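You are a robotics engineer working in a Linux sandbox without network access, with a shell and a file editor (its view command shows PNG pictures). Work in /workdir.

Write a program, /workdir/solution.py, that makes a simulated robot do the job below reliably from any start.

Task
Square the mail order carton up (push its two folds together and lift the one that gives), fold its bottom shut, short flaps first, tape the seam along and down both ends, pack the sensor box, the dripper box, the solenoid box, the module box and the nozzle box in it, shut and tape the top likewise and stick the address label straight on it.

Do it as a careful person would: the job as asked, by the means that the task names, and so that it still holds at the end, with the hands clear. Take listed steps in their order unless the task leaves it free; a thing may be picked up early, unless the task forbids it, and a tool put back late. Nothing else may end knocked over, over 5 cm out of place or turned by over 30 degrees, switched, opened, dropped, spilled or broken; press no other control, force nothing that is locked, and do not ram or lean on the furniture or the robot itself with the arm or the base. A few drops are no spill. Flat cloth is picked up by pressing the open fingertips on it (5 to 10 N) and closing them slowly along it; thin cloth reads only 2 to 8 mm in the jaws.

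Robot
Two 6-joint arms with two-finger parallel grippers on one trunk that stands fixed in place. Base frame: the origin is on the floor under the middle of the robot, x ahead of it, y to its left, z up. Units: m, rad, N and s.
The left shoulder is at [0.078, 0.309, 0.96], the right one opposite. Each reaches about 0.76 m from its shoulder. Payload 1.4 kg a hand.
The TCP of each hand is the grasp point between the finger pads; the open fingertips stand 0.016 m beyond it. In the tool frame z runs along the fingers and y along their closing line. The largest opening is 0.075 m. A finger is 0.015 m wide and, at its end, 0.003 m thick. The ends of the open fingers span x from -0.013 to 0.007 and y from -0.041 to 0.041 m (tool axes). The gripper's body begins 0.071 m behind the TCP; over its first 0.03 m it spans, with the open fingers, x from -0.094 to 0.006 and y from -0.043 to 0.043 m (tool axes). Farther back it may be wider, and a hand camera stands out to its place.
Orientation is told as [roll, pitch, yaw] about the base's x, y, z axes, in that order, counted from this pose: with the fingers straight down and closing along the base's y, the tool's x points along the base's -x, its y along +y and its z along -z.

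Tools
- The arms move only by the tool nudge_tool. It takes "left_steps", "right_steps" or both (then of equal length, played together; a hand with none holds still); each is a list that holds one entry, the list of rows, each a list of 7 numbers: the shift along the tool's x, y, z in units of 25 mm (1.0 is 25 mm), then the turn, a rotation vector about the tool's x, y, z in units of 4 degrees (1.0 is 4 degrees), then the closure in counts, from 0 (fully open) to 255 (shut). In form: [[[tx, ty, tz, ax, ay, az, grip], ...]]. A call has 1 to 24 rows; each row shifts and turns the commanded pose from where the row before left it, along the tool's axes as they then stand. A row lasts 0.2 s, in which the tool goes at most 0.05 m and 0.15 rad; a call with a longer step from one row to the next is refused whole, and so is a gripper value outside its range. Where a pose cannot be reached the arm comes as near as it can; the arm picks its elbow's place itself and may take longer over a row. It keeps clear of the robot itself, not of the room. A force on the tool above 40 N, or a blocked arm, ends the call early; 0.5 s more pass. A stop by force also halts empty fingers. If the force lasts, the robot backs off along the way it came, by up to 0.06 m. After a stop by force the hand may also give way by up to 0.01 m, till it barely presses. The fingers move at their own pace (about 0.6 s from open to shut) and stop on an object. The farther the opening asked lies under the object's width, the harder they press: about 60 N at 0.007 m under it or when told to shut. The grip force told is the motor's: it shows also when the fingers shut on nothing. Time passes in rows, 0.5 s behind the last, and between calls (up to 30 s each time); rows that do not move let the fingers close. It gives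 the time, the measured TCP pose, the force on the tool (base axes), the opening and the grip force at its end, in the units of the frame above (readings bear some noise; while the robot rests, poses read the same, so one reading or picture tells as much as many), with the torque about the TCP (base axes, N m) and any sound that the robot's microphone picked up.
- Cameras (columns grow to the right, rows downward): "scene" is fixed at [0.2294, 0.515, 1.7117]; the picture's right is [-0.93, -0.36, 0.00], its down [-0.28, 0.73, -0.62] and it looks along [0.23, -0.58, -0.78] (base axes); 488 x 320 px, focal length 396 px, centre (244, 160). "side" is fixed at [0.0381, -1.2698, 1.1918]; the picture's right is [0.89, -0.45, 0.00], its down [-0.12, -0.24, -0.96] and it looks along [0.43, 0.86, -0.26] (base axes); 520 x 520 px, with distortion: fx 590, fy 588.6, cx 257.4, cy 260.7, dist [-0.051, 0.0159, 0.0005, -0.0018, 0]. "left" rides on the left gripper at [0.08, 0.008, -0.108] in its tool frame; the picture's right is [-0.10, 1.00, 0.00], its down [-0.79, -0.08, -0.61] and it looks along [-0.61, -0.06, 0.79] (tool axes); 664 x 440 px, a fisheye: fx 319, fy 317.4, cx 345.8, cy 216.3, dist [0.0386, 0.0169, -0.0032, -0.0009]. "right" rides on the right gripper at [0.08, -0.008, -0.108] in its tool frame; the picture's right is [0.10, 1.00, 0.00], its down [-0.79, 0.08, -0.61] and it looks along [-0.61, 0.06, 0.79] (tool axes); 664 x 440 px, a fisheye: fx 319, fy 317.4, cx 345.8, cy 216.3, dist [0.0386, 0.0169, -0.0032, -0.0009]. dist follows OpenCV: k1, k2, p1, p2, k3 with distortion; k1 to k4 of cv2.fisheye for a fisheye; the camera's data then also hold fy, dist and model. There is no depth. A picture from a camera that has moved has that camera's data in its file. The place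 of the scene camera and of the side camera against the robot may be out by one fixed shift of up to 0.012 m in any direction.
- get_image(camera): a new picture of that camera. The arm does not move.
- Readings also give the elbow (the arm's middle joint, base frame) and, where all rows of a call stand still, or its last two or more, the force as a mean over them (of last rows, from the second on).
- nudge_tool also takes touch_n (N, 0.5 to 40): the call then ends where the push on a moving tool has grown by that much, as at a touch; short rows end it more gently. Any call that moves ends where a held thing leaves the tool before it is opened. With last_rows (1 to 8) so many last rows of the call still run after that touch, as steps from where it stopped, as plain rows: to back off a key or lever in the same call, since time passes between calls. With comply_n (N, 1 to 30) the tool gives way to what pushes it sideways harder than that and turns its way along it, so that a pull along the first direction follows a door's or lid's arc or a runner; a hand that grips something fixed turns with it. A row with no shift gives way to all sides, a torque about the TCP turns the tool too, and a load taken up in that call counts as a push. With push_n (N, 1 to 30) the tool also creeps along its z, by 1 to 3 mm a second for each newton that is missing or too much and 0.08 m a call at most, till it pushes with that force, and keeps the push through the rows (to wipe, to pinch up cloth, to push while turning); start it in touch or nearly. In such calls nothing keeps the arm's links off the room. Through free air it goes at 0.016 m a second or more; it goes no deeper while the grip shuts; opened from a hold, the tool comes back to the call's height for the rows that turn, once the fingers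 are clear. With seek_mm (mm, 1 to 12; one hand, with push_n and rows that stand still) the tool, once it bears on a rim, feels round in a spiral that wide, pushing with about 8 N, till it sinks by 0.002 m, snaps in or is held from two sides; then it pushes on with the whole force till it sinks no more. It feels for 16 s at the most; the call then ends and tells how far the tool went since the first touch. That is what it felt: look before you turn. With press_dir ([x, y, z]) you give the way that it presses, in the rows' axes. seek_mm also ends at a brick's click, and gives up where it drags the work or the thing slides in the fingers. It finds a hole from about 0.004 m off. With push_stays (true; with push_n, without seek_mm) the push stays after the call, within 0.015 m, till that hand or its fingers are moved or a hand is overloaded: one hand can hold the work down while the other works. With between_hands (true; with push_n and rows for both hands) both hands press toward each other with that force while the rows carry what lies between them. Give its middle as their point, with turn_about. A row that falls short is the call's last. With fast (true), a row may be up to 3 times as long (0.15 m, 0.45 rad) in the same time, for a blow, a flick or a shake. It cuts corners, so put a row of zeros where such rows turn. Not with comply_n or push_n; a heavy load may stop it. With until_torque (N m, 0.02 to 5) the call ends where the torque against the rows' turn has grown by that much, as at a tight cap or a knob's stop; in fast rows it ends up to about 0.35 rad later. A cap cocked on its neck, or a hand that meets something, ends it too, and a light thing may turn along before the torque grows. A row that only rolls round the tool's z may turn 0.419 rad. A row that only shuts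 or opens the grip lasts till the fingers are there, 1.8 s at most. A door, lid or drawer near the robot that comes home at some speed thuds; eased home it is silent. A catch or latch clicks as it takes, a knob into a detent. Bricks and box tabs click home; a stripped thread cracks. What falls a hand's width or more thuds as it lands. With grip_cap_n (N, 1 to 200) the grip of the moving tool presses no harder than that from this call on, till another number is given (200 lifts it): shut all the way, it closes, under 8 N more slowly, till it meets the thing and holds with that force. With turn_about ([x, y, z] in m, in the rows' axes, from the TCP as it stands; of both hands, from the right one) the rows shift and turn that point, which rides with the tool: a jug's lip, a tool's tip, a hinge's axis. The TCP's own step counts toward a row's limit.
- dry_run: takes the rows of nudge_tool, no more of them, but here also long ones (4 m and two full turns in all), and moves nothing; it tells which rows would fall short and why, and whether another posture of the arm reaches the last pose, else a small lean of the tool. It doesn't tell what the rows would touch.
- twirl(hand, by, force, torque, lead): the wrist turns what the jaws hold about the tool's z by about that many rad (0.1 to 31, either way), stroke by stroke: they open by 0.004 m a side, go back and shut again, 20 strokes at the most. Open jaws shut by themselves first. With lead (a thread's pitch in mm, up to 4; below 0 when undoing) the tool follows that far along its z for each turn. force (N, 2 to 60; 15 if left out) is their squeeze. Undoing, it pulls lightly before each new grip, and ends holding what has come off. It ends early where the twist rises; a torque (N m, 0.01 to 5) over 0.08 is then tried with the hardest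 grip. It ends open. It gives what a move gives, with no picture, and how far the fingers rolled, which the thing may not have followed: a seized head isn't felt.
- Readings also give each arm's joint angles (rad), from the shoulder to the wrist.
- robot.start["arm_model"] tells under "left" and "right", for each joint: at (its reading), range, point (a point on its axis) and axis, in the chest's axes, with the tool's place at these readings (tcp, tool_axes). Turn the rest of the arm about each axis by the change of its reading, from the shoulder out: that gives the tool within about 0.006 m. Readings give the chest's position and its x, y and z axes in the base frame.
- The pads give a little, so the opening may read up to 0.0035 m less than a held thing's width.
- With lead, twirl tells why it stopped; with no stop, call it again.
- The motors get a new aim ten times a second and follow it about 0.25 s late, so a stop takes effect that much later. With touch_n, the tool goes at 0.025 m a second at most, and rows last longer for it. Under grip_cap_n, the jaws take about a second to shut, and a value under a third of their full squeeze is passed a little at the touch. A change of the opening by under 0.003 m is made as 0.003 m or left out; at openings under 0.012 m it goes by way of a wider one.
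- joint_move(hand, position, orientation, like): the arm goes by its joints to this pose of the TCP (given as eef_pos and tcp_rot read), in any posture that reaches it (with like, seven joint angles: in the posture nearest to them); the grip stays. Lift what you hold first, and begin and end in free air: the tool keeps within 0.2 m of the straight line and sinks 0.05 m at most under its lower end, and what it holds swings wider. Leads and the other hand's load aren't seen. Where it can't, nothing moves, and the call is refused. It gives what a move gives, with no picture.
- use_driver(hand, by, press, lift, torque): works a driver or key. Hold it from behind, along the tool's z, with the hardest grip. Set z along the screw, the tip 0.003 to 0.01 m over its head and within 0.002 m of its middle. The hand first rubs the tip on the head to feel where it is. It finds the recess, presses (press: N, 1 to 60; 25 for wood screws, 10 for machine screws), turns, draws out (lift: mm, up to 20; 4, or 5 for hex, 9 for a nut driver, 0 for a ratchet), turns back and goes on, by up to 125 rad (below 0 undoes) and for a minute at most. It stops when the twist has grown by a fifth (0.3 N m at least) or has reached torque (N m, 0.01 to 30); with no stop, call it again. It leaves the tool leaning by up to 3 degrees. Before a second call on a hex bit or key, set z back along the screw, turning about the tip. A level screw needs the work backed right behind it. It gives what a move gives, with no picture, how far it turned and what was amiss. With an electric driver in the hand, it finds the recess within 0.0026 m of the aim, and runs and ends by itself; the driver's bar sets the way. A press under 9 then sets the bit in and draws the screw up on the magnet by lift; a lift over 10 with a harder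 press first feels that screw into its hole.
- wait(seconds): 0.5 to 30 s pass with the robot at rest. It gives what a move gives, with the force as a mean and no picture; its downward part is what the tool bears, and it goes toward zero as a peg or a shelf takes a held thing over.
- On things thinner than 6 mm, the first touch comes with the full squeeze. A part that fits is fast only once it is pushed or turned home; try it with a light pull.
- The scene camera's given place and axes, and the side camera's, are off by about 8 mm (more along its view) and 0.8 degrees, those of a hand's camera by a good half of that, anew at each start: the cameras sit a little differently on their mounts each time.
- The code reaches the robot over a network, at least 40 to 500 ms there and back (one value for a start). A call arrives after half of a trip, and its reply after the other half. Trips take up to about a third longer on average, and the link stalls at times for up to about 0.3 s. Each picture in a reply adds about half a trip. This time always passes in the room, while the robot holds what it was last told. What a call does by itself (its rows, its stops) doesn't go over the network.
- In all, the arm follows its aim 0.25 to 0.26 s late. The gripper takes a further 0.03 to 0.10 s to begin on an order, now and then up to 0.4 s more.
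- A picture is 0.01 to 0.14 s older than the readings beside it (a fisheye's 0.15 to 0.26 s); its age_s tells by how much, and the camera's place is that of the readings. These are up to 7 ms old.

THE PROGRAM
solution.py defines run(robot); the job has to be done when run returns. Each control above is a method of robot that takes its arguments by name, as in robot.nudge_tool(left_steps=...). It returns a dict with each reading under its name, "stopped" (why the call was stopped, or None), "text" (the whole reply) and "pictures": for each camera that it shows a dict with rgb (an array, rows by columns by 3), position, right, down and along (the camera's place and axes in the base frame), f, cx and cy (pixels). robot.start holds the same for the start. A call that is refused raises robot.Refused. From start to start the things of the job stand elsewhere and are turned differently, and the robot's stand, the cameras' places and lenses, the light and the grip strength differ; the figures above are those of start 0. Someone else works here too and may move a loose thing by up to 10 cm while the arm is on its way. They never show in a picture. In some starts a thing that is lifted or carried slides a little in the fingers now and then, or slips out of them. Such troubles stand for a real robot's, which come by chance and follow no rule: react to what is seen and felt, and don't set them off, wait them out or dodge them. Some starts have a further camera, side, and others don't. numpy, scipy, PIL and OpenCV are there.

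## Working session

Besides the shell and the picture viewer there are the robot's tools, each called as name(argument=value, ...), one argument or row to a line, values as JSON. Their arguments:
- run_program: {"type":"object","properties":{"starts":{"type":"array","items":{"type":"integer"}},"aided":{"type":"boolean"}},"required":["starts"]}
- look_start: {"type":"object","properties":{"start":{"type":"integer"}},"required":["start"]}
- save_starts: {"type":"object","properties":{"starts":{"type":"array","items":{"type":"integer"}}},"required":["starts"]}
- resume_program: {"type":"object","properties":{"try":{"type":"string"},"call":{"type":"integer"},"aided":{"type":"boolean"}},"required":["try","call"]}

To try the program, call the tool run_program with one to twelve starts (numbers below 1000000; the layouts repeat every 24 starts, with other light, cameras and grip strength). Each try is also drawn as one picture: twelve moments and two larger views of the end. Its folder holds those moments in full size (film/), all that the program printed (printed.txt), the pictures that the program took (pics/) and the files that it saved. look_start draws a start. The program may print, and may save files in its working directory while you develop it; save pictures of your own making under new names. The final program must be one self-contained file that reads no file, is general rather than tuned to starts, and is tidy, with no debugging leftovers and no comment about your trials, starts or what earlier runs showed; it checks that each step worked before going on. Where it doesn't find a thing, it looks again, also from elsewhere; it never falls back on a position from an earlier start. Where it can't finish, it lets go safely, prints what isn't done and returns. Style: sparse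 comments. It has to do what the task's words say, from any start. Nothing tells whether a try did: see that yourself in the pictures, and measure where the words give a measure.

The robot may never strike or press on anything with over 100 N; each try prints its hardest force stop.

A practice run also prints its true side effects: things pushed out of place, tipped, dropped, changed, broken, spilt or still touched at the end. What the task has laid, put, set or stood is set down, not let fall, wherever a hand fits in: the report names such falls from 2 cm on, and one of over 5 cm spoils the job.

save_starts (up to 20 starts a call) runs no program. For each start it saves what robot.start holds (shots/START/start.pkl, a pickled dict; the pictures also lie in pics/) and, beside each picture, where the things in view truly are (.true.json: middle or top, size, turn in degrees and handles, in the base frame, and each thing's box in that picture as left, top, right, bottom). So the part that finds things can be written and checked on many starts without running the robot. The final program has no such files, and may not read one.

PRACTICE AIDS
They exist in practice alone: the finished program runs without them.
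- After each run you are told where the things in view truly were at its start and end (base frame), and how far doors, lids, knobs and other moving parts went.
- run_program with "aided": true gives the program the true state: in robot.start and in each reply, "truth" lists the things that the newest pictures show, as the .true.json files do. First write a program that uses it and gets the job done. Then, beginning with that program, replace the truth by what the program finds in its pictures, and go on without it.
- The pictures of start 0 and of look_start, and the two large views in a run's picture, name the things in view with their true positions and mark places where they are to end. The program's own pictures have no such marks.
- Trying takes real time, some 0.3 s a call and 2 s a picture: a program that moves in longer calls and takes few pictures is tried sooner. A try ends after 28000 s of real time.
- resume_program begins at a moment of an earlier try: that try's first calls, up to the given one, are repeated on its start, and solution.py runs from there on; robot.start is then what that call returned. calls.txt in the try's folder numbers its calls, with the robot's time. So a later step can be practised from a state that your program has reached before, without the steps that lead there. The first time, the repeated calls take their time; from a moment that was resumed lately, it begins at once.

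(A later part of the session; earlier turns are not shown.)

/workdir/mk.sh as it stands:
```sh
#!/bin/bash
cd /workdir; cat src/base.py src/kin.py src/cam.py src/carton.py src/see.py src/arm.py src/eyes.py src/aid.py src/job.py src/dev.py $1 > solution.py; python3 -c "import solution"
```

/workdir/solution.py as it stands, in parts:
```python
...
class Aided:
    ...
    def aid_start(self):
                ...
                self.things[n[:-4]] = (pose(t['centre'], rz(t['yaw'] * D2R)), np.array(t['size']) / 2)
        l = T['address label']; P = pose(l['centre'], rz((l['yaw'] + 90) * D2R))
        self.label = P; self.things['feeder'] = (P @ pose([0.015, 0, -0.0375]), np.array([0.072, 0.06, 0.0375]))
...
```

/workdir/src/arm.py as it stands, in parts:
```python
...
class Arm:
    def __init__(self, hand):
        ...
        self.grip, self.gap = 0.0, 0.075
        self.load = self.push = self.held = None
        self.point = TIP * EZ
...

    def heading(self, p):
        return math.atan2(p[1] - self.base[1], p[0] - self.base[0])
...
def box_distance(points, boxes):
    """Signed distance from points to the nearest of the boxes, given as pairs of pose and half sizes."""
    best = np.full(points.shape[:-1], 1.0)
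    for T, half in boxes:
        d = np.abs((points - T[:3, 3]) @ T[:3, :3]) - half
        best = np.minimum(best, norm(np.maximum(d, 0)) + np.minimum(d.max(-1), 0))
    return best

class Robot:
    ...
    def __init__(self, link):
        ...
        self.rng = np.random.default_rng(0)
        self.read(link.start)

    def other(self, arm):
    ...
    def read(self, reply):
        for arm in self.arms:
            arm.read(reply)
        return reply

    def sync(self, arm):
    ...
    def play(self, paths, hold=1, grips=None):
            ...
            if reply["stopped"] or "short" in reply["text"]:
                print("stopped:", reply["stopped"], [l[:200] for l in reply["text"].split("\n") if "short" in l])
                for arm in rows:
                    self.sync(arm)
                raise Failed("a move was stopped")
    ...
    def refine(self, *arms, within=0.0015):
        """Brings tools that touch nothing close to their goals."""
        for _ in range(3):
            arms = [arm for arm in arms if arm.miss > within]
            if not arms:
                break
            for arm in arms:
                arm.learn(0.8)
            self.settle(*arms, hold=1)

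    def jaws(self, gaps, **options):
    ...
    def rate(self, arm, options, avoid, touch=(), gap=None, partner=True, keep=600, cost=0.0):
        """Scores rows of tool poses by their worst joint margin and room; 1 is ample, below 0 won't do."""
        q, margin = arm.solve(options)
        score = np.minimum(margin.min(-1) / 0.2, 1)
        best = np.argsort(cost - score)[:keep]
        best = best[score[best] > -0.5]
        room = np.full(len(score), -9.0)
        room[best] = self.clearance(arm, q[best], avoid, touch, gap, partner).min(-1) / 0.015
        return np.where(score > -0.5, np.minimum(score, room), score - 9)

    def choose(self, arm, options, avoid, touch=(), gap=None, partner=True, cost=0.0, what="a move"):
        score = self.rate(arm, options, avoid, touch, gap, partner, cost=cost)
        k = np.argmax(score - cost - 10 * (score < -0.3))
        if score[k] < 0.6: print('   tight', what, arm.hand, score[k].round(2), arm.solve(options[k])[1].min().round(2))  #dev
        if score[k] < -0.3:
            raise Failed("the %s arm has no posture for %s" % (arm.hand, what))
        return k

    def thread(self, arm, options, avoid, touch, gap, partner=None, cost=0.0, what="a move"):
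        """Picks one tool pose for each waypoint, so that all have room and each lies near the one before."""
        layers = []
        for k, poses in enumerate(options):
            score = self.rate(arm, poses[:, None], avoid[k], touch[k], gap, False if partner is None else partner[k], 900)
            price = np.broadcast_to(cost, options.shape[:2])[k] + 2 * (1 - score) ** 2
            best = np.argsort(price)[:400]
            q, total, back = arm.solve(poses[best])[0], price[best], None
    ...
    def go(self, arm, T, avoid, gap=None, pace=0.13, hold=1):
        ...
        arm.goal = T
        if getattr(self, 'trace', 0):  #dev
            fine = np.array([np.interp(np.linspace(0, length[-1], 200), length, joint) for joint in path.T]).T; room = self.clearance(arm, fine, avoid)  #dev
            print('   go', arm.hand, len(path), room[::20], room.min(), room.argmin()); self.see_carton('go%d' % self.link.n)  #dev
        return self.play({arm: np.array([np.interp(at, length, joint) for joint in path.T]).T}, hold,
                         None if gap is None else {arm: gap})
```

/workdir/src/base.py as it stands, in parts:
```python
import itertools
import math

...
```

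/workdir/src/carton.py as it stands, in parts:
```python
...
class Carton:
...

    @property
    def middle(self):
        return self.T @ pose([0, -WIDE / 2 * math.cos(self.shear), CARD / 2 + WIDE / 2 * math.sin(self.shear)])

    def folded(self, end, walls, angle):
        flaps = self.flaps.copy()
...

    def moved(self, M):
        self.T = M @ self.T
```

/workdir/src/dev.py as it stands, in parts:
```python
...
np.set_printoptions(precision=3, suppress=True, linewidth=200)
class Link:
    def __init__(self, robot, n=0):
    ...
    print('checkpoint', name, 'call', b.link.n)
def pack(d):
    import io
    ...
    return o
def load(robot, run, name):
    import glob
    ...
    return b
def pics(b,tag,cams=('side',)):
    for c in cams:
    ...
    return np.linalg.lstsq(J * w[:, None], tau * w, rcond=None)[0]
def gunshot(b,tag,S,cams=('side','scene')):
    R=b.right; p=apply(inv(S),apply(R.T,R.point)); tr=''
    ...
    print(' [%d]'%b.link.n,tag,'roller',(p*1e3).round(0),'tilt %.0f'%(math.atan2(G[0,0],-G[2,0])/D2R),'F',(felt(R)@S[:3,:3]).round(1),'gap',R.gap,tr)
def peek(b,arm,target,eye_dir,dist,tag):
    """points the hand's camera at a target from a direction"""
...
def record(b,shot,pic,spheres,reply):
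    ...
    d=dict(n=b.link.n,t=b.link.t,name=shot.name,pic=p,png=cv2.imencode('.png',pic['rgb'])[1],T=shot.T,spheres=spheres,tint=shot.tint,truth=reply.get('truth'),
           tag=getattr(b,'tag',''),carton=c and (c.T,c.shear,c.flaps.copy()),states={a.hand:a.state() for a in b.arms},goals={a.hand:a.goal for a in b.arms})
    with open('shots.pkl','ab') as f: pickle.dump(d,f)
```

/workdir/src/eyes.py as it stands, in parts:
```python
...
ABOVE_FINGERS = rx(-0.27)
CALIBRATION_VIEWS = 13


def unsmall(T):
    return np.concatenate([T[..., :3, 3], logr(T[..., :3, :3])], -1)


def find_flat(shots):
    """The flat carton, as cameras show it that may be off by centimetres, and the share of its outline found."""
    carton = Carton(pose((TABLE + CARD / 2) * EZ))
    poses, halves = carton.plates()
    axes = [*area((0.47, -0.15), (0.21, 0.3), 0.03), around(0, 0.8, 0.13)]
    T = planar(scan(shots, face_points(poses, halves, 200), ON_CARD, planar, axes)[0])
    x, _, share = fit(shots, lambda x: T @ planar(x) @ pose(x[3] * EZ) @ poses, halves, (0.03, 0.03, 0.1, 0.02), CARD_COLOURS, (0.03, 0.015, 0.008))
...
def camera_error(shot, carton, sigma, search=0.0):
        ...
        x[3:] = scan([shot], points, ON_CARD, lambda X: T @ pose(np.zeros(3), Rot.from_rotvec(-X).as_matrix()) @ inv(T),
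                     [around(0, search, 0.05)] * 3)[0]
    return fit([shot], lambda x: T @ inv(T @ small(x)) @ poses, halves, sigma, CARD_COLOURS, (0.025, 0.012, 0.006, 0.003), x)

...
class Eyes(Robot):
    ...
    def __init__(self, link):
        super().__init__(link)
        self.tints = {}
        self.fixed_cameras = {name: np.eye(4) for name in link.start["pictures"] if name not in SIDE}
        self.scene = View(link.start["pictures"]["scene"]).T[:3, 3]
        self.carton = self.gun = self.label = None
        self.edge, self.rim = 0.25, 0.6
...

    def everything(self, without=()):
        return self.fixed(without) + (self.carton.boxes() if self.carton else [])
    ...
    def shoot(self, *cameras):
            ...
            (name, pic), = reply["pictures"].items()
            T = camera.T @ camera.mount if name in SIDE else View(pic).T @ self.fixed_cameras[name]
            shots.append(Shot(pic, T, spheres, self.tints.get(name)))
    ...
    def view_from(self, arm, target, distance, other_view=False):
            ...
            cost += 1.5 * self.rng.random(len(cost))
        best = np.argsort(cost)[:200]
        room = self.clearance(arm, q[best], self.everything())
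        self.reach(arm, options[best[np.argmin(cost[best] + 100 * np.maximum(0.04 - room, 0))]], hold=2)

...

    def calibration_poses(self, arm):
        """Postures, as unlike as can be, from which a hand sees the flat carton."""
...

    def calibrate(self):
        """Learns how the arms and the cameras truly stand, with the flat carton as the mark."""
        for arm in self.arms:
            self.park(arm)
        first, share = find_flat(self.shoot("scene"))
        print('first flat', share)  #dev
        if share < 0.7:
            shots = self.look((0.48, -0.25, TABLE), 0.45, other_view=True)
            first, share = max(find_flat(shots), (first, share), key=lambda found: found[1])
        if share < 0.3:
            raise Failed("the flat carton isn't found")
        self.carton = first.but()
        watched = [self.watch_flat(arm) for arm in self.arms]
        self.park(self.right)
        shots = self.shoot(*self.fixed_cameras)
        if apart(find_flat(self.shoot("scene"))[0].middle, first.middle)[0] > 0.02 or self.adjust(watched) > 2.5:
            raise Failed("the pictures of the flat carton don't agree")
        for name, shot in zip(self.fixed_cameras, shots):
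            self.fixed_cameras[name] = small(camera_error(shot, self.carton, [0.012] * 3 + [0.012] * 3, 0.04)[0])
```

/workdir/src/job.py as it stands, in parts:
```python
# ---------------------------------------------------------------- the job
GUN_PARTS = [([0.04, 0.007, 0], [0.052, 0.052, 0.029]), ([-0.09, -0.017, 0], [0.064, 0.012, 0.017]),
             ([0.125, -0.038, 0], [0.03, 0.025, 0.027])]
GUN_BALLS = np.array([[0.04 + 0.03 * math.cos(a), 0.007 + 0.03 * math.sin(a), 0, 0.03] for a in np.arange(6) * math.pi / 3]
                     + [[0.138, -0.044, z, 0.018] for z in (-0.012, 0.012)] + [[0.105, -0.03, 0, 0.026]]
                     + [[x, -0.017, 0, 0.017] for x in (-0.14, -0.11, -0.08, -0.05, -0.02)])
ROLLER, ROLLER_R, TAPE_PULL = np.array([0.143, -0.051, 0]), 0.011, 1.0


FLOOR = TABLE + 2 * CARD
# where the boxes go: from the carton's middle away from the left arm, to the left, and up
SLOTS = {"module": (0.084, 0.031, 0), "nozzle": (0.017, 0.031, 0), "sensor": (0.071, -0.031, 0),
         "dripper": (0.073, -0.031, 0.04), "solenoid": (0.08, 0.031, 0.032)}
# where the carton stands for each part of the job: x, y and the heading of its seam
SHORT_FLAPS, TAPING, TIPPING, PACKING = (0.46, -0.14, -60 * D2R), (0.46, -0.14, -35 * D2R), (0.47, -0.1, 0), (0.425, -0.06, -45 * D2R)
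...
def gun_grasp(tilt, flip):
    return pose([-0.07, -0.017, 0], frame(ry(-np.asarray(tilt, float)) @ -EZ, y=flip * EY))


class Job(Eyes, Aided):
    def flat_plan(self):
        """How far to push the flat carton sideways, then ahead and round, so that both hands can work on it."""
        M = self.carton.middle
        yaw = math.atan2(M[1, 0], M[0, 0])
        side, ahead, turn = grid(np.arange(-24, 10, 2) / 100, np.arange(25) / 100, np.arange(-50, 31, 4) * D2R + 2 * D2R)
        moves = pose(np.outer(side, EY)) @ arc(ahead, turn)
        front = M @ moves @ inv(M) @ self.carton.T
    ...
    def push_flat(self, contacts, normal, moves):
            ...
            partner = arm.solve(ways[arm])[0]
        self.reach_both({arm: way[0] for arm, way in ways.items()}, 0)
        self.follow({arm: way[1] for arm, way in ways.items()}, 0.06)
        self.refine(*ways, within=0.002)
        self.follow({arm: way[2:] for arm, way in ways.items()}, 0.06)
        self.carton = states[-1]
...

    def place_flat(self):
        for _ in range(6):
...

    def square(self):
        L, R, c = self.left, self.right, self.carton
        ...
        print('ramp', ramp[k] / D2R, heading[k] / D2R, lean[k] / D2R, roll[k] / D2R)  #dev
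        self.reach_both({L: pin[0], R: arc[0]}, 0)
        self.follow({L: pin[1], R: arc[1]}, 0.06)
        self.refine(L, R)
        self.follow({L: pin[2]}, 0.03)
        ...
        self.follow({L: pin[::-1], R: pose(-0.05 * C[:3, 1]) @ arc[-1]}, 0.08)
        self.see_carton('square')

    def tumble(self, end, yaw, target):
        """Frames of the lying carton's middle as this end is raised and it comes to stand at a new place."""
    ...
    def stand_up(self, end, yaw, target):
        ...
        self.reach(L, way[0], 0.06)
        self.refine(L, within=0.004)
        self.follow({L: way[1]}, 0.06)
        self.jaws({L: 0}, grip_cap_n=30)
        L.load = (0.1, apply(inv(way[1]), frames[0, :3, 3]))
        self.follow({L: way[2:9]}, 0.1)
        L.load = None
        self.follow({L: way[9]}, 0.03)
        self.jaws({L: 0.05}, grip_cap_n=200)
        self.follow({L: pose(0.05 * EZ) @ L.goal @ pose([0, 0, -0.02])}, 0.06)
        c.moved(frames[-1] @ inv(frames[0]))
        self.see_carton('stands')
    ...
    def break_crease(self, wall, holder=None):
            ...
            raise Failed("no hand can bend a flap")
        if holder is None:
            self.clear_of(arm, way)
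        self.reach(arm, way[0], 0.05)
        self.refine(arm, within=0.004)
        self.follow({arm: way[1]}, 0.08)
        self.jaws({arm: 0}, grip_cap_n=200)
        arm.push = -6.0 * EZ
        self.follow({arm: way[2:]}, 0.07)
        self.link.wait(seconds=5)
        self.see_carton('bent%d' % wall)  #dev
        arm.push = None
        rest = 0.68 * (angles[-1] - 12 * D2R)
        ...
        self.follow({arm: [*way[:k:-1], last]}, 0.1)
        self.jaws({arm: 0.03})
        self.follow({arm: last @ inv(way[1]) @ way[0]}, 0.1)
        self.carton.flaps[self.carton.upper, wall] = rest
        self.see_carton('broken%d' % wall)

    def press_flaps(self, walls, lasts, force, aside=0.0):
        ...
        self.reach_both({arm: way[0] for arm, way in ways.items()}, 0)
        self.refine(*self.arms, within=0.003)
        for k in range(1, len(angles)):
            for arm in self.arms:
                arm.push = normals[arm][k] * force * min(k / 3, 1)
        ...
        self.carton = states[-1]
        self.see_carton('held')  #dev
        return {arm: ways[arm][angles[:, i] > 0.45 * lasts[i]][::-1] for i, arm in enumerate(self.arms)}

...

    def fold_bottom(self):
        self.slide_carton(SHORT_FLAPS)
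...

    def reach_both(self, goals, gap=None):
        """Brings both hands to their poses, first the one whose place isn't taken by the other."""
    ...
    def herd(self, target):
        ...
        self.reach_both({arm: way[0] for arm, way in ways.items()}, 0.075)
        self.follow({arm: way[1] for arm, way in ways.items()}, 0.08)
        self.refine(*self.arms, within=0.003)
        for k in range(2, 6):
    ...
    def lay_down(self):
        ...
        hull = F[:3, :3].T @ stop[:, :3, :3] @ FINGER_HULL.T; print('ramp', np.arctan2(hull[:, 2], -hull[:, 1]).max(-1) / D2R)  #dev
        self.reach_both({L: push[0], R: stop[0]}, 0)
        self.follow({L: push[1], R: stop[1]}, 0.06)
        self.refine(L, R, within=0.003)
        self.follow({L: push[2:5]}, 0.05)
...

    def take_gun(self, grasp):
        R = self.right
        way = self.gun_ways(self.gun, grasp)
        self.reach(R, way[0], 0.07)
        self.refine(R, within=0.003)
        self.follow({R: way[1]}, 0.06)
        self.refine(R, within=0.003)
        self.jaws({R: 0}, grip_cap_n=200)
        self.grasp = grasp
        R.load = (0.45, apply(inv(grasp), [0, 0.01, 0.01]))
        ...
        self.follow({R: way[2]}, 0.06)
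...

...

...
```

```bash
cd /workdir && python3 - <<'E'
s=open('src/see.py').read()
s=s.replace('''        self.kind[(self.kind == 1) & (light > 0.08)] = KINDS.index("white")
''','''        self.kind[(self.kind == 1) & (light > 0.08) | (self.kind < 2) & (logs[..., 0] > 5.49)] = KINDS.index("white")
''')
a=s.index('def scan('); b=s.index('def fit(')
s=s[:a]+'''def scan(shots, points, gains, make, axes, count=1):
    """Searches a grid for poses at which the points fall well on their colours; gives the best few with their scores."""
    gains = np.broadcast_to(gains, (len(points), len(KINDS)))

    def score(X):
        T = make(X)
        P = points @ np.swapaxes(T[:, :3, :3], 1, 2) + T[:, None, :3, 3]
        return sum(gains[np.arange(len(points)), shot.kinds(shot.project(P))].mean(1) for shot in shots)

    cells, step = grid(*axes).T, np.array([axis[1] - axis[0] for axis in axes])
    moves, scores, found = grid(*[(-1, 0, 1)] * len(axes)).T * step, score(cells), []
    for _ in range(count):
        X = cells[np.argsort(-scores)[:12]]
        for level in (2, 4):
            X = np.unique((X[:, None] + moves / level).reshape(-1, len(axes)), axis=0)
            rated = score(X)
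            X = X[np.argsort(-rated)[:12]]
        found.append((X[0], rated.max()))
        scores[np.all(np.abs(cells - X[0]) < 2.1 * step, 1)] = -np.inf
    return found


'''+s[b:]
a=s.index('def find(shots'); b=s.index('def area(')
s=s[:a]+'''def best(finds):
    return max(finds, key=lambda found: found[-1])


def find(shots, parts, colours, points, gains, high, axes, spans=(0.008, 0.004, 0.003)):
    """Finds a thing that stands on the table: its pose and the share of its outline found."""
    poses, halves = (np.array(column) for column in zip(*parts))

    def settled(T):
        x, _, share = fit(shots, lambda x: T @ planar(x) @ poses, halves, (0.008, 0.008, 0.15), among(*colours), spans, step=0.005)
        return T @ planar(x), share

    return best(settled(pose(high * EZ) @ planar(x)) for x, _ in scan(shots, points, gains, lambda X: pose(high * EZ) @ planar(X), axes, 4))


'''+s[b:]
s=s.replace('''                        area(centre, reach, 0.015), 1)
''','''                        area(centre, reach, 0.015))[0]
''')
s=s.replace("    x, score = scan(shots, probe, gains, lambda X: pose(X * way), [places])\n    return x[0], score\n","    return scan(shots, probe, gains, lambda X: pose(X * way), [places])[0][0][0]\n")
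s+='''

def altered(carton, x):
    """The carton shifted, turned and sheared by the first four of x, and its upper flaps bent by the rest."""
    M, flaps = pose(carton.middle[:3, 3]), carton.flaps.copy()
    flaps[carton.upper, :len(x) - 4] += x[4:]
    return Carton(M @ planar(x) @ inv(M) @ carton.T, carton.shear + x[3], flaps)


def flap_evidence(shots, carton, wall, angles):
    """How well the pictures bear out each of these angles of an upper flap."""
    end, (poses, halves) = carton.upper, carton.plates()
    k, out = 4 + 4 * end + wall, 2 * end - 1
    hinge = poses[wall] @ pose(out * halves[wall, 0] * EX)
    frames, wide = hinge @ pose(np.zeros(3), ry(-out * angles)), halves[k, 1]
    free, sides = grid((FLAP,), np.linspace(-0.92, 0.92, 18) * wide, (0,)).T, grid(np.linspace(0.03, FLAP, 7), (-wide, wide), (0,)).T
    local, dirs = np.vstack([free, sides]) * [out, 1, 1], np.repeat([EY, EX], [len(free), len(sides)], 0)
    points, ahead, inner = ((p @ np.swapaxes(frames[:, :3, :3], 1, 2) + frames[:, None, :3, 3]).reshape(-1, 3)
                            for p in (local, local + 0.002 * dirs, local * [0.93, 0.93, 1]))
    total = np.zeros(len(points))
    for shot in shots:
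        uv, normal, far, seen = in_view(shot, points, ahead, np.delete(poses, k, 0), np.delete(halves, k, 0))
        if seen.any():
            span = np.maximum(0.003 * shot.f[0] / far[seen], 1.5)
            _, strength, open_view = shot.edges(uv[seen], normal[seen], span, CARD_COLOURS, np.zeros(seen.sum(), bool))
            total[seen] += (np.sqrt(strength) - 0.45) * open_view + 0.7 * np.minimum(ON_CARD[shot.kinds(shot.project(inner[seen]))], 0)
    return total.reshape(len(angles), -1).mean(1)


def find_carton(shots, guess, reach, turn, bent=True):
    """The carton near where and how it is expected, and the share of its outline found."""
    halves = guess.plates()[1]
    lying = not guess.stands and bent and guess.shear > 0.1
    finds = []
    for shear in guess.shear + np.array([0, -0.3, 0.3, -0.6, -0.9] if lying else [0]):
        carton = guess.but(shear=shear)
        M = pose(carton.middle[:3, 3])
        points = face_points(inv(M) @ carton.plates()[0], halves, 240)
        x, score = scan(shots, points, ON_CARD, lambda X: M @ planar(X), [*area((0, 0), reach, 0.024), around(0, turn, 0.14)])[0]
        finds.append((altered(carton, np.r_[x, 0]), score))
    carton = best(finds)[0]
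    sigma = [0.015, 0.015, 0.1, 0.2 if lying else 0.04 if carton.stands else 1e-4]
    carton = altered(carton, fit(shots, lambda x: altered(carton, x).plates()[0], halves, sigma, CARD_COLOURS, (0.016, 0.008))[0])
    if carton.stands and bent:
        angles = np.arange(-21, 142, 3) * D2R
        for wall in (0, 2, 1, 3) * 2:
            doubt = np.minimum(((angles - guess.flaps[guess.upper, wall]) / 0.6) ** 2, 1)
            carton = carton.folded(carton.upper, (wall,), angles[np.argmax(flap_evidence(shots, carton, wall, angles) - 0.15 * doubt)])
    sigma = sigma + [0.05] * 4 * carton.stands
    x, _, share = fit(shots, lambda x: altered(carton, x).plates()[0], halves, sigma, CARD_COLOURS, (0.008, 0.004, 0.003), inner=carton.stands)
    return altered(carton, x), share
'''
open('src/see.py','w').write(s)
s=open('src/carton.py').read()
s=s.replace('''    def moved(self, M):''','''    @property
    def stands(self):
        return bool(abs(self.T[2, 0]) > 0.7)

    def moved(self, M):''')
open('src/carton.py','w').write(s)
s=open('src/eyes.py').read()
s=s.replace("ON_CARD, planar, axes)[0])","ON_CARD, planar, axes)[0][0])").replace("[around(0, search, 0.05)] * 3)[0]\n","[around(0, search, 0.05)] * 3)[0][0]\n")
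s=s.replace("max(find_flat(shots), (first, share), key=lambda found: found[1])","best([find_flat(shots), (first, share)])")
s=s.replace("        best = np.argsort(cost)[:200]\n        room = self.clearance(arm, q[best], self.everything())\n        self.reach(arm, options[best[np.argmin(cost[best] + 100","        some = np.argsort(cost)[:200]\n        room = self.clearance(arm, q[some], self.everything())\n        self.reach(arm, options[some[np.argmin(cost[some] + 100")
open('src/eyes.py','w').write(s)
E
./mk.sh exp23.py; sed -i "s/'edge %.3f %.1f rim %.3f %.1f'%(\*e,\*r)/'edge %.3f rim %.3f %.3f'%(e,r,find_edge(shots,grid(np.linspace(0.4,0.7,20),(0,),(TABLE,)).T,EY,np.arange(-1.3,-0.6,0.01)))/" tmp/g2.py; python3 tmp/g2.py
```

```text
0 sen 0.58 2 1 | dri 0.94 1 0 | sol 0.90 2 0 | mod 0.72 1 -0 | noz 0.78 3 -1 | lab 0.87 1 0 | gun 0.88 0 0 | board 0.71 [ 0.86 -0.32] -0 edge 0.343 rim -0.397 -1.002 cpu 1.6
2 sen 0.83 2 -0 | dri 0.95 2 -0 | sol 0.89 3 1 | mod 0.81 3 0 | noz 0.89 2 1 | lab 0.88 2 1 | gun 0.89 2 1 | board 0.81 [ 0.8  -0.21] -8 edge 0.305 rim -0.452 -0.950 cpu 1.6
3 sen 0.64 3 -3 | dri 0.57 1 1 | sol 0.77 2 1 | mod 0.74 2 1 | noz 0.74 1 -1 | lab 0.67 2 3 | gun 0.82 1 0 | board 0.80 [ 0.87 -0.38] -0 edge 0.353 rim -0.337 -1.060 cpu 1.6
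5 sen 0.34 8 16 | dri 0.86 4 -1 | sol 0.74 4 -1 | mod 0.82 5 -0 | noz 0.75 6 -1 | lab 0.72 3 0 | gun 0.77 2 1 | board 0.80 [ 0.8  -0.21] -3 edge 0.298 rim -0.410 -1.002 cpu 1.6
6 sen 0.84 3 -0 | dri 0.86 2 0 | sol 0.92 3 0 | mod 0.78 2 1 | noz 0.81 4 1 | lab 0.89 2 0 | gun 0.92 3 1 | board 0.74 [ 0.81 -0.25] -1 edge 0.308 rim -0.500 -0.905 cpu 1.6
9 sen 0.71 1 -1 | dri 0.89 3 -2 | sol 0.68 2 -1 | mod 0.73 2 -3 | noz 0.71 3 -4 | lab 0.79 1 -1 | gun 0.79 4 1 | board 0.77 [ 0.75 -0.22] -5 edge 0.258 rim -0.445 -0.960 cpu 1.6
10 sen 0.68 4 -2 | dri 0.83 1 -0 | sol 0.85 3 -1 | mod 0.81 4 -0 | noz 0.61 3 -2 | lab 0.54 3 1 | gun 0.79 5 1 | board 0.82 [ 0.75 -0.25] 2 edge 0.253 rim -0.405 -0.602 cpu 1.6
```

```bash
cd /workdir && cat tmp/fake.py; grep -h "heard" runs/060_start0/printed.txt | head -3; ls runs/062_start0 runs/062_start0/pics | head -20; du -sh runs; df -h /workdir | tail -1
```

```text
# offline stand-in: ideal arms, truth follows the program's own belief
exec(open('/workdir/solution.py').read())
class Fake:
    class Refused(Exception): pass
    def __init__(self,s=0):
        self.start=pickle.load(open(f'/workdir/shots/{s}/start.pkl','rb'))
        self.start['truth']=sum((json.load(open(f))['things'] for f in glob.glob(f'/workdir/shots/{s}/pics/*.true.json')),[])
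        self.q={h:joints_of(h,self.start[h+'_joint angles']) for h in SIDE}; self.gap={h:0.075 for h in SIDE}; self.rows=0
    def reply(self):
        r={'stopped':None,'text':''}
        for h,q in self.q.items():
            s=-SIDE[h]; r[h+'_joint angles']=[s*q[0],q[1],0,q[2]+math.pi/2,q[3]+math.pi/2,s*q[4]+math.pi/2,s*q[5]]
            r[h+'_finger_gap']=self.gap[h]; r[h+'_contact_force']=[0,0,0]
        return r
    def joint_move(self,**k): return self.reply()
    def wait(self,**k): return self.reply()
    def nudge_tool(self,**k):
        for h in SIDE:
            if h+'_steps' in k:
                T=fk(h,self.q[h])
                for r in k[h+'_steps'][0]: T=T@pose(np.array(r[:3])*0.025,rotv(np.array(r[3:6])*4*D2R)); self.gap[h]=0.075*(1-r[6]/255)
                self.q[h]=ik(h,T)[0]; n=len(k[h+'_steps'][0])
        self.rows+=n
        return self.reply()
import json,glob
   [581] heard: rip
   [582] heard: rip
   [584] heard: rip
runs/062_start0:
calls.txt
ck_cal.pkl
film
film.png
pics
printed.txt
shots.pkl
solution.py

runs/062_start0/pics:
000_left.json
000_left.png
000_right.json
000_right.png
000_scene.json
000_scene.png
000_side.json
000_side.png
006_scene.json
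1.5G	runs
/dev/vda        252G  3.1G   79G   4% /
```

```bash
cd /workdir && python3 - <<'E'
def sub(s,a,b,n=1):
    assert s.count(a)>=1,a
    assert n==0 or s.count(a)==n,(a,s.count(a))
    return s.replace(a,b)
# ---- see
s=open('src/see.py').read()
s=sub(s,'''    """Finds a thing that stands on the table: its pose and the share of its outline found."""''','''    """Finds a thing that stands on the table: its pose, its half sizes and the share of its outline found."""''')
s=sub(s,"        return T @ planar(x), share\n\n    return best(","        return T @ planar(x), halves[0], share\n\n    return best(")
a=s.index('def find_box('); b=s.index('def find_gun(')
s=s[:a]+'''def find_box(shots, name, centre, reach, floor=TABLE):
    """Finds a box by its colour, on its bottom or, failing that, on a side or an end."""
    colour, size = BOXES[name]
    lump = face_points([np.eye(4)], [0.4 * np.array(size)], 33)
    spot, amount = scan(shots, lump, worth(0, table=0, **{colour: 1}), lambda X: pose(np.c_[X, np.full(len(X), floor + 0.02)]),
                        area(centre, reach, 0.015))[0]
    gains, finds = worth(-0.4, white=0.35, grey=0.2, **{colour: 0.5}), []
    for order in ((0, 1, 2), (0, 2, 1), (1, 2, 0)):
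        half = np.take(size, order) / 2
        T, _, share = find(shots, [(np.eye(4), half)], (colour, "white"), face_points([np.eye(4)], [half], 100), gains, floor + half[2],
                           [*area(spot, 0.024, 0.008), np.arange(12) * math.pi / 12], (0.012, 0.007, 0.004, 0.003))
        finds.append((T, half, share * (amount > 0.08) - 0.1 * bool(finds)))
        if share > 0.75:
            break
    return best(finds)


'''+s[b:]
s=sub(s,"def find_gun(shots, centre, reach, yaws):","def find_gun(shots, centre, reach):")
s=sub(s,"gains, GUN_HIGH, [*area(centre, reach, 0.02), yaws])","gains, GUN_HIGH,\n                [*area(centre, reach, 0.02), around(0, 3, 0.2)])")
s=sub(s,"def find_label(shots, centre, reach, yaws):","def find_feeder(shots, centre, reach):")
s=sub(s,"gains, LABEL_HIGH, [*area(centre, reach, 0.02), yaws])","gains, LABEL_HIGH,\n                [*area(centre, reach, 0.02), around(0, 0.8, 0.2)])")
s=sub(s,"def find_board(shots, centre, reach, yaws):","def find_board(shots, centre, reach):")
s=sub(s,"TABLE, [*area(centre, reach, 0.03), yaws], (0.02, 0.01, 0.006))","TABLE,\n                [*area(centre, reach, 0.03), around(0, 0.6, 0.15)], (0.02, 0.01, 0.006))")
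s=sub(s,"def find_edge(",'''def find_thing(shots, name, centre, reach):
    if name in BOXES:
        return find_box(shots, name, centre, reach)
    return {"gun": find_gun, "feeder": find_feeder, "board": find_board}[name](shots, centre, reach)


def find_edge(''')
open('src/see.py','w').write(s)
# ---- carton
s=open('src/carton.py').read()
s=sub(s,'''    def moved(self, M):''','''    def toppled(self):
        """The carton as it would rest, where it is, on a long wall, a short wall and either end."""
        for T in (*inv(np.array(wall_frames(self.shear)[:2])), *pose(np.zeros(3), ry([math.pi / 2, -math.pi / 2]))):
            c = self.but(T=T)
            low = min(P[2, 3] - np.abs(P[2, :3]) @ half for P, half in c.boxes())
            yield c.but(T=pose([*(self.middle - c.middle)[:2, 3], TABLE - low]) @ T)

    def moved(self, M):''')
open('src/carton.py','w').write(s)
# ---- arm
s=open('src/arm.py').read()
s=sub(s,"self.load = self.push = self.held = None","self.load = self.push = self.holds = self.held = None")
s=sub(s,'''    def heading(self, p):''','''    def release(self):
        self.load = self.holds = self.held = None

    def heading(self, p):''')
s=sub(s,"        self.read(link.start)\n","        self.snapped = False\n        self.read(link.start)\n")
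s=sub(s,"            arm.read(reply)\n        return reply","            arm.read(reply)\n        self.snapped |= \"snap\" in reply.get(\"text\", \"\")\n        return reply")
s=sub(s,'''                print("stopped:", reply["stopped"], [l[:200] for l in reply["text"].split("\\n") if "short" in l])
''','''                print("stopped:", reply["stopped"], [l[:200] for l in reply["text"].split("\\n") if "short" in l], [(a.hand, a.q.round(2), a.force) for a in rows])  #dev
''')
s=sub(s,'''        if getattr(self, 'trace', 0):  #dev
            fine = np.array([np.interp(np.linspace(0, length[-1], 200), length, joint) for joint in path.T]).T; room = self.clearance(arm, fine, avoid)  #dev
            print('   go', arm.hand, len(path), room[::20], room.min(), room.argmin()); self.see_carton('go%d' % self.link.n)  #dev
''','')
s=s.replace("best = np.full(points.shape[:-1], 1.0)","nearest = np.full(points.shape[:-1], 1.0)").replace("best = np.minimum(best, norm(np.maximum(d, 0)) + np.minimum(d.max(-1), 0))\n    return best","nearest = np.minimum(nearest, norm(np.maximum(d, 0)) + np.minimum(d.max(-1), 0))\n    return nearest")
open('src/arm.py','w').write(s)
s=open('src/see.py').read(); s=s.replace("def best(finds)","def surest(finds)").replace("return best(","return surest(").replace("= best(finds)","= surest(finds)"); open('src/see.py','w').write(s)
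# ---- eyes
s=open('src/eyes.py').read()
s=s.replace("best([find_flat","surest([find_flat")
s=sub(s,'''CALIBRATION_VIEWS = 13
''','''CALIBRATION_VIEWS = 13
# the parts of the table that are searched first, as middle and reach
AREAS = {"board": ((0.85, -0.2), (0.2, 0.3)), "feeder": ((0.66, 0.08), (0.2, 0.3)), "gun": ((0.52, -0.6), (0.22, 0.25)),
         **dict.fromkeys(BOXES, ((0.56, 0.05), (0.3, 0.45)))}
# the room that things take up which aren't plain boxes
BULK = {"gun": [(pose([0.04, 0.007, 0]), np.array([0.052, 0.052, 0.029])), (pose([-0.09, -0.017, 0]), np.array([0.064, 0.012, 0.017])),
                (pose([0.125, -0.038, 0]), np.array([0.03, 0.025, 0.027]))],
        "feeder": [(pose([0.015, 0, -0.0375]), np.array([0.072, 0.06, 0.0375]))],
        "board": [(BOARD[0] @ pose([0, 0, -0.025]), BOARD[1] + [0.005, 0.005, 0.028]), (pose([0.17, -0.5, 0]), np.array([0.15, 0.3, 0.11]))]}
''')
a=s.index("        self.carton = self.gun = self.label = None"); b=s.index("    def everything(")
s=s[:a]+'''        self.carton, self.calibrated, self.things, self.packed = None, False, {}, {}
        self.edge, self.rims = 0.25, (-1.0, 0.6)
        self.unknown = [(pose([0.7, -0.1, TABLE]), np.array([0.45, 0.9, 0.11])), (pose([0.9, -0.1, TABLE]), np.array([0.21, 0.9, 0.36]))]

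    def fixed(self, without=()):
        """Boxes that stand for all on the table but the carton."""
        boxes = [(pose([self.edge + 0.5, -0.1, TABLE - 0.03]), np.array([0.5, 1.0, 0.03]))] * ("table" not in without)
        for name, (T, half) in self.things.items():
            if name not in (*without, *self.packed, self.left.holds, self.right.holds):
                boxes += [(T @ P, size) for P, size in BULK.get(name, [(np.eye(4), half)])]
        return boxes + self.unknown

'''+s[b:]
a=s.index("        q, margin = arm.solve(options)\n        options, q, rolled"); b=s.index("    def calibration_poses(")
s=s[:a]+'''        q, margin = arm.solve(options)
        options, q, rolled = (part[margin > 0.08] for part in (options, q, rolled))
        if not len(options):
            return False
        eye = (options @ arm.mount)[:, :3, 3] - target
        cost = (0.25 * np.abs(q - arm.q).max(-1) + 0.4 * rolled + 2 * np.abs(np.log(norm(eye) / distance)) + 2 * np.abs(unit(eye)[:, 2] - 0.8)
                + 6 * self.hides(arm, q, target, 0.45 * distance) - 0.8 * arm.side * unit(eye)[:, 1])
        if other_view:
            cost += 1.2 * unit(eye) @ self.rng.normal(size=3)
        some = np.argsort(cost)[:250]
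        room = self.clearance(arm, q[some], self.everything())
        if room.max() < 0.02:
            return False
        self.reach(arm, options[some[np.argmin(cost[some] + 100 * np.maximum(0.04 - room, 0))]], hold=2)
        return True

    def look(self, target, distance, arms=None, other_view=False):
        """Pictures of a place from the free hands and from the scene camera."""
        target = np.array(target, float)
        arms = sorted((arm for arm in arms or self.arms if not arm.holds), key=lambda arm: norm(arm.tip - target))
        return self.shoot(*[arm for arm in arms if self.view_from(arm, target, distance, other_view)], "scene")

'''+s[b:]
a=s.index("    def calibrate(self):")
s=s[:a]+'''    def calibrate(self):
        """Learns how the arms and the cameras truly stand, with the flat carton as the mark."""
        self.carton = None
        for arm in self.arms:
            arm.cal = CAL_MEAN.copy()
            self.sync(arm)
            self.park(arm)
        first, share = find_flat(self.shoot("scene"))
        if share < 0.7:
            first, share = surest([find_flat(self.look((0.48, -0.25, TABLE), 0.45, other_view=True)), (first, share)])
        if share < 0.3:
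            raise Failed("the flat carton isn't found")
        self.carton = first.but()
        watched = [self.watch_flat(arm) for arm in self.arms]
        self.park(self.right)
        shot, = self.shoot("scene")
        if apart(find_flat([shot])[0].middle, first.middle)[0] > 0.02 or self.adjust(watched) > 2.5:
            raise Failed("the pictures of the flat carton don't agree")
        self.scene_error = small(camera_error(shot, self.carton, [0.012] * 6, 0.04)[0])
        self.calibrated = True
        self.aid_frame()  #dev

    def survey(self):
        """Finds the table's edges and all that is on it."""
        shots = []
        for spots in (((0.55, 0.1), (0.5, -0.62)), ((0.45, 0.3), (0.68, -0.22))):
            arms = [arm for arm, spot in zip(self.arms, spots) if self.view_from(arm, np.r_[spot, TABLE], 0.4)]
            shots += self.shoot(*arms, "scene")
        self.edge = find_edge(shots, grid((0,), np.linspace(-0.75, 0.3, 40), (TABLE,)).T, EX, np.arange(0.15, 0.5, 0.01))
        line = grid(np.linspace(0.4, 0.75, 20), (0,), (TABLE,)).T
        self.rims = find_edge(shots, line, EY, np.arange(-1.3, -0.8, 0.01)), -find_edge(shots, line, -EY, np.arange(-0.8, -0.25, 0.01))
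        for name in AREAS:
            self.seek(name, shots)
        self.unknown = []

    def seek(self, name, shots=()):
        """Finds a thing; while the find is doubtful, looks again from elsewhere and farther afield."""
        centre, reach = (self.things[name][0][:2, 3], 0.13) if name in self.things else AREAS[name]
        spot = centre
        for attempt in range(7):
            if attempt or not shots:
                near = [arm for arm in self.arms if norm(arm.base[:2] - spot) < 0.72]
                shots = self.look([*spot, TABLE + 0.03], 0.3, near, attempt > 1)
            T, half, share = find_thing(shots, name, centre, reach)
            self.aid_thing(name, T, half, share)  #dev
            if share > 0.58 - 0.025 * attempt:
                self.things[name] = T, half
                return
            if attempt:
                centre, reach = AREAS[name]
            spot = T[:2, 3] if share > 0.25 and attempt % 3 < 2 else centre + self.rng.uniform(-0.7, 0.7, 2) * reach
        raise Failed("the %s isn't found" % name)

    def glance(self, arm, name):
        """Checks from close by that a thing is still where it was; gives the small move that it is off by."""
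        old, size = self.things[name]
        T, half, share = find_thing(self.shoot(arm, "scene"), name, old[:2, 3], 0.12)
        if name in BOXES and T[:3, 0] @ old[:3, 0] < 0:
            T = T @ pose(np.zeros(3), rz(math.pi))
        T, half, share = self.aid_thing(name, T, half, share, old)  #dev
        if share < 0.4:
            raise Failed("the %s isn't seen from close by" % name)
        self.things[name] = T, half
        if np.any(np.array(apart(T, old)) > [0.014, 0.2]) or np.any(half != size):
            raise Failed("the %s isn't where it was" % name)
        return T @ inv(old)

    def see_carton(self, *arms):
        """Finds the carton where it is expected; failing that, looks from elsewhere and for it in other states."""
        guess, spot = self.carton, self.carton.middle[:3, 3]
        for attempt in range(4):
            shots = self.look(spot + 0.04 * EZ * guess.stands, 0.38, arms, attempt > 0)
            carton, share = find_carton(shots, guess, 0.05, 0.28)
            carton, share = self.aid_carton(carton, share, 'see')  #dev
            if share < 0.65:
                carton, share = surest(find_carton(shots, c, 0.18, 3) for c in (guess, *guess.toppled()))
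            if share > 0.65 - 0.05 * attempt:
                self.carton = carton
                return
            spot = (spot + carton.middle[:3, 3]) / 2
        raise Failed("the carton isn't found")

    def confirm(self, *arms):
        """Makes sure that the carton hasn't been moved while the hands were on their way."""
        seen, share = find_carton(self.shoot(*arms, "scene"), self.carton, 0.12, 0.42, bent=False)
        seen, share = self.aid_carton(seen, share, 'confirm')  #dev
        if share > 0.5 and np.any(np.array(apart(seen.middle, self.carton.middle)) > [0.012, 0.08]):
            self.carton = seen
            raise Failed("the carton isn't where it was")
'''
s=sub(s,'''        self.tints = {}
        self.fixed_cameras = {name: np.eye(4) for name in link.start["pictures"] if name not in SIDE}
''','''        self.tints, self.scene_error = {}, np.eye(4)
''')
s=sub(s,"View(pic).T @ self.fixed_cameras[name]","View(pic).T @ self.scene_error")
open('src/eyes.py','w').write(s)

# ---- job
s=open('src/job.py').read()
a=s.index("GUN_PARTS = "); b=s.index("GUN_BALLS")
s=s[:a]+s[b:]
s=sub(s,"TAPE_PULL = np.array([0.143, -0.051, 0]), 0.011, 1.0\n\n\n","XX = np.array([0.143, -0.051, 0]), 0.011\n").replace("ROLLER, ROLLER_R, XX","ROLLER, ROLLER_R")
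s=sub(s,'''# where the boxes go: from the carton's middle away from the left arm, to the left, and up
SLOTS = {"module": (0.084, 0.031, 0), "nozzle": (0.017, 0.031, 0), "sensor": (0.071, -0.031, 0),
         "dripper": (0.073, -0.031, 0.04), "solenoid": (0.08, 0.031, 0.032)}
''','''# where the boxes go: from the carton's middle away from the left arm and to the left, and on which other box
SLOTS = {"module": (0.084, 0.031, None), "nozzle": (0.017, 0.031, None), "sensor": (0.071, -0.031, None),
         "dripper": (0.073, -0.031, "sensor"), "solenoid": (0.08, 0.031, "module")}
''')
s=sub(s,'''class Job(Eyes, Aided):
''','''class Job(Eyes, Aided):
    def __init__(self, link):
        super().__init__(link)
        self.home = self.gun_spot = self.grasp = None
        self.taped, self.cleared, self.gun_home, self.labelled, self.unsure = 0, False, False, False, False

''')
s=sub(s,'''        self.reach_both({arm: way[0] for arm, way in ways.items()}, 0)
        self.follow({arm: way[1] for arm, way in ways.items()}, 0.06)
''','''        self.reach_both({arm: way[0] for arm, way in ways.items()}, 0)
        self.confirm(*ways)
        self.follow({arm: way[1] for arm, way in ways.items()}, 0.06)
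''')
a=s.index("    def place_flat(self):"); b=s.index("    def square(self):")
s=s[:a]+'''    def place_flat(self, side, ahead, turn):
        print('flat', self.carton.T[:2, 3], side, ahead, turn / D2R)  #dev
        if side:
            normal, stroke = np.sign(side) * EY, np.linspace(0, min(abs(side), 0.1), 3)
            self.push_flat({self.arms[int(side > 0)]: -normal * (LONG + WIDE + CARD) / 2}, normal, pose(np.outer(stroke, normal)))
        else:
            t = np.linspace(0, 1, 4)
            self.push_flat({arm: 0.14 * arm.side * EY - (HIGH_LONG + FLAP) * EX for arm in self.arms}, EX, arc(ahead * t, turn * t))

'''+s[b:]
s=sub(s,"        self.reach_both({L: pin[0], R: arc[0]}, 0)\n","        self.reach_both({L: pin[0], R: arc[0]}, 0)\n        self.confirm(L, R)\n")
s=sub(s,"        self.see_carton('square')","        self.carton = c.but(shear=math.pi / 2)\n        self.see_carton()")
s=sub(s,'''        self.refine(L, within=0.004)
        self.follow({L: way[1]}, 0.06)
        self.jaws({L: 0}, grip_cap_n=30)
''','''        self.refine(L, within=0.004)
        self.confirm(L)
        self.follow({L: way[1]}, 0.06)
        self.pinch(L, 30)
''')
s=sub(s,"        self.jaws({L: 0.05}, grip_cap_n=200)\n","        self.jaws({L: 0.05}, grip_cap_n=200)\n        L.release()\n")
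s=sub(s,"    def tumble(self",'''    def pinch(self, arm, force):
        arm.holds = "carton"
        self.jaws({arm: 0}, grip_cap_n=force)

    def tumble(self''')
s=sub(s,'''        self.refine(arm, within=0.004)
        self.follow({arm: way[1]}, 0.08)
        self.jaws({arm: 0}, grip_cap_n=200)
''','''        self.refine(arm, within=0.004)
        if holder is None:
            self.confirm(arm)
        self.follow({arm: way[1]}, 0.08)
        self.pinch(arm, 200)
''')
s=sub(s,"        self.see_carton('bent%d' % wall)  #dev\n","")
s=sub(s,"        self.jaws({arm: 0.03})\n","        self.jaws({arm: 0.03})\n        arm.release()\n")
s=sub(s,"        self.see_carton('broken%d' % wall)","        if holder is None:\n            self.see_carton()")
s=sub(s,"        self.refine(*self.arms, within=0.003)\n        for k in range(1, len(angles)):","        self.refine(*self.arms, within=0.003)\n        self.confirm(*self.arms)\n        for k in range(1, len(angles)):")
s=sub(s,"        self.see_carton('held')  #dev\n","        self.aid_note('held')  #dev\n")
a=s.index("    def fold_bottom(self):"); b=s.index("    def reach_both(")
s=s[:a]+'''    def shut_short_flaps(self):
        """Bends the bottom's short flaps in so far that they stay level."""
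        self.let_go(self.press_flaps((1, 3), np.full(2, 132 * D2R), 5))
        self.carton.flaps[0, [1, 3]] = 85 * D2R
        self.see_carton()

    def latch_short_flaps(self):
        """Bends the top's near short flap in till it stays level, and holds the one over the boxes down till a long flap catches it."""
        L, R = self.arms
        ways = self.press_flaps((1, 3), np.array([135, 86]) * D2R, 5, 0.02)
        self.let_go({L: ways[L]})
        self.carton.flaps[1, self.by_side((1, 3))[L]] = 85 * D2R
        self.see_carton(L)
        self.break_crease(self.by_side((0, 2))[L], R)
        self.let_go({R: ways[R]})
        self.see_carton()

    def shut_long_flaps(self):
        self.let_go(self.press_flaps((0, 2), np.full(2, 88 * D2R), 6.5))
        self.carton.flaps[self.carton.upper] = np.array([53, 88, 53, 88]) * D2R
        self.long_flaps_shut = True
        self.see_carton()

'''+s[b:]
s=sub(s,"self.labelled, self.unsure = 0, False, False, False, False","self.labelled, self.unsure = 0, False, False, False, False\n        self.long_flaps_shut = False")
s=sub(s,"0.075)\n        self.follow({arm: way[1] for arm, way in ways.items()}, 0.08)","0.075)\n        self.confirm(*self.arms)\n        self.follow({arm: way[1] for arm, way in ways.items()}, 0.08)")
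s=sub(s,"        self.reach_both({L: push[0], R: stop[0]}, 0)\n","        self.reach_both({L: push[0], R: stop[0]}, 0)\n        self.confirm(L, R)\n")
for t in ('tip16','tip20','tip46','tip70'): s=sub(s,"        self.see_carton('%s')  #dev\n"%t,"")
a=s.index("    def take_gun(self"); b=s.index("    def seam_frame(")
s=s[:a]+'''    def take_gun(self, grasp):
        R = self.right
        self.reach(R, self.gun_ways(self.things["gun"][0], grasp)[0], 0.07)
        self.refine(R, within=0.003)
        self.glance(R, "gun")
        way = self.gun_ways(self.things["gun"][0], grasp)
        self.follow({R: way[:2]}, 0.06)
        self.refine(R, within=0.003)
        self.jaws({R: 0}, grip_cap_n=200)
        print('gun gap', R.gap)  #dev
        if R.gap < 0.01:
            raise Failed("the fingers have missed the tape gun")
        self.grasp, R.holds = grasp, "gun"
        R.load = (0.45, apply(inv(grasp), [0, 0.01, 0.01]))
        R.held = np.c_[apply(inv(grasp), GUN_BALLS[:, :3]), GUN_BALLS[:, 3]]
        self.follow({R: way[2]}, 0.06)

    def put_gun(self, gun):
        R = self.right
        way = self.gun_ways(gun, self.grasp)
        self.reach(R, way[2])
        self.refine(R, within=0.003)
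        self.follow({R: way[1]}, 0.04)
        R.release()
        self.things["gun"] = gun, self.things["gun"][1]
        self.settle(R)
        self.jaws({R: 0.07})
        self.follow({R: way[0]}, 0.08)
        self.seek("gun", self.shoot(R, "scene"))

    def stage_gun(self):
        """Lays the gun where the right hand can take it the way round that taping needs."""
        R, gun = self.right, self.things["gun"][0]
        x, y, yaw, tilt = grid(np.arange(0.34, 0.6, 0.02), np.arange(-0.8, -0.56, 0.02), np.arange(0, 101, 10) * D2R,
                               np.arange(0, 46, 15) * D2R)
        spots = pose(np.c_[x, y, 0 * x + GUN_HIGH], rz(yaw))
        grasp = gun_grasp(tilt, 1)
        ways = np.concatenate([self.gun_ways(gun, grasp), self.gun_ways(spots, grasp), self.gun_ways(spots, TAPING_GRASP)], 1)
        balls = GUN_BALLS[:, :3] @ np.swapaxes(spots[:, :3, :3], 1, 2) + spots[:, None, :3, 3]
        room = (box_distance(balls, self.everything(("gun", "table"))) - GUN_BALLS[:, 3]).min(-1)
        over = np.any(balls[..., :2].min(1) < [self.edge + 0.03, self.rims[0] + 0.01], 1)
        cost = 20.0 * (room < 0.05) + 10 * np.maximum(0.08 - room, 0) + 20.0 * over + 8 * np.maximum(balls[..., 1].max(-1) + 0.65, 0)
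        k = self.choose(R, ways, self.everything(("gun", "table")), partner=False, cost=cost, what="turning the tape gun")
        print('stage', x[k], y[k], yaw[k] / D2R, tilt[k] / D2R, cost[k], R.solve(ways[k])[1])  #dev
        self.take_gun(grasp[k])
        self.home = self.home or (self.things["gun"][0], grasp[k])
        self.gun_spot = spots[k]
        self.put_gun(self.gun_spot)

    def return_gun(self):
        self.take_gun(self.home[1])
        self.put_gun(self.home[0])
        self.gun_home = bool(np.all(np.array(apart(self.things["gun"][0], self.home[0])) < [0.025, 0.25]))
        self.park(self.right)

'''+s[b:]
s=sub(s,'''    return pose([-0.07, -0.017, 0], frame(ry(-np.asarray(tilt, float)) @ -EZ, y=flip * EY))
''','''    return pose([-0.07, -0.017, 0], frame(ry(-np.asarray(tilt, float)) @ -EZ, y=flip * EY))


TAPING_GRASP = gun_grasp(0.1, -1)
''')
s=sub(s,"    def press_top(self, options, gap, partner, cost):","    def press_top(self, options, gap, partner, cost, check=False):")
s=sub(s,"        self.refine(L, within=0.003)\n        L.push = -8 * EZ","        self.refine(L, within=0.003)\n        if check:\n            self.confirm(L)\n        L.push = -8 * EZ")
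s=sub(s,"np.abs(twist) + 0.5 * np.abs(lean - 0.3) + 5 * along)","np.abs(twist) + 0.5 * np.abs(lean - 0.3) + 5 * along, True)")
s=sub(s,"if getattr(self, 'verbose', 0): print('  roll'","print('      roll'")
a=s.index("        for down in (0.018, 0.03, 0.045):"); b=s.index("        for along, up in ((0.03, -0.045)")
s=s[:a]+'''        self.snapped = False
        for down in np.arange(0.018, 0.06, 0.008):
            if self.roll(S, end + r, top - r - down, -48, (-7, -1))[1] < -0.04 or self.snapped:
                break
        for tilt in (-48, -40, -32, -24, -16, -8):
            if not self.snapped and tilt > -48:
                self.roll(S, end + max(r, 0.025 * math.sin((tilt + 64) * D2R)), -0.046, tilt, (-5, 0))
            if self.snapped:
                break
'''+s[b:]
a=s.index("    def tape(self):"); b=s.index("    def box_grasps(")
s=s[:a]+'''    def tape(self):
        self.park(self.left)
        self.take_gun(TAPING_GRASP)
        self.see_carton()
        S = self.seam_frame()
        self.start_tape(S)
        self.aid_note('mid tape')  #dev
        self.end_tape(S)
        self.park(self.left)
        self.put_gun(self.gun_spot)
        self.carton.flaps[self.carton.upper] = math.pi / 2
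        self.see_carton()
        self.aid_tape()  #dev
        if self.carton.flaps[self.carton.upper, ::2].min() > 80 * D2R:
            self.taped, self.long_flaps_shut = self.taped + 1, False

'''+s[b:]
s=sub(s,'''        self.refine(arm, within=0.003)
        self.follow({arm: T}, 0.06)
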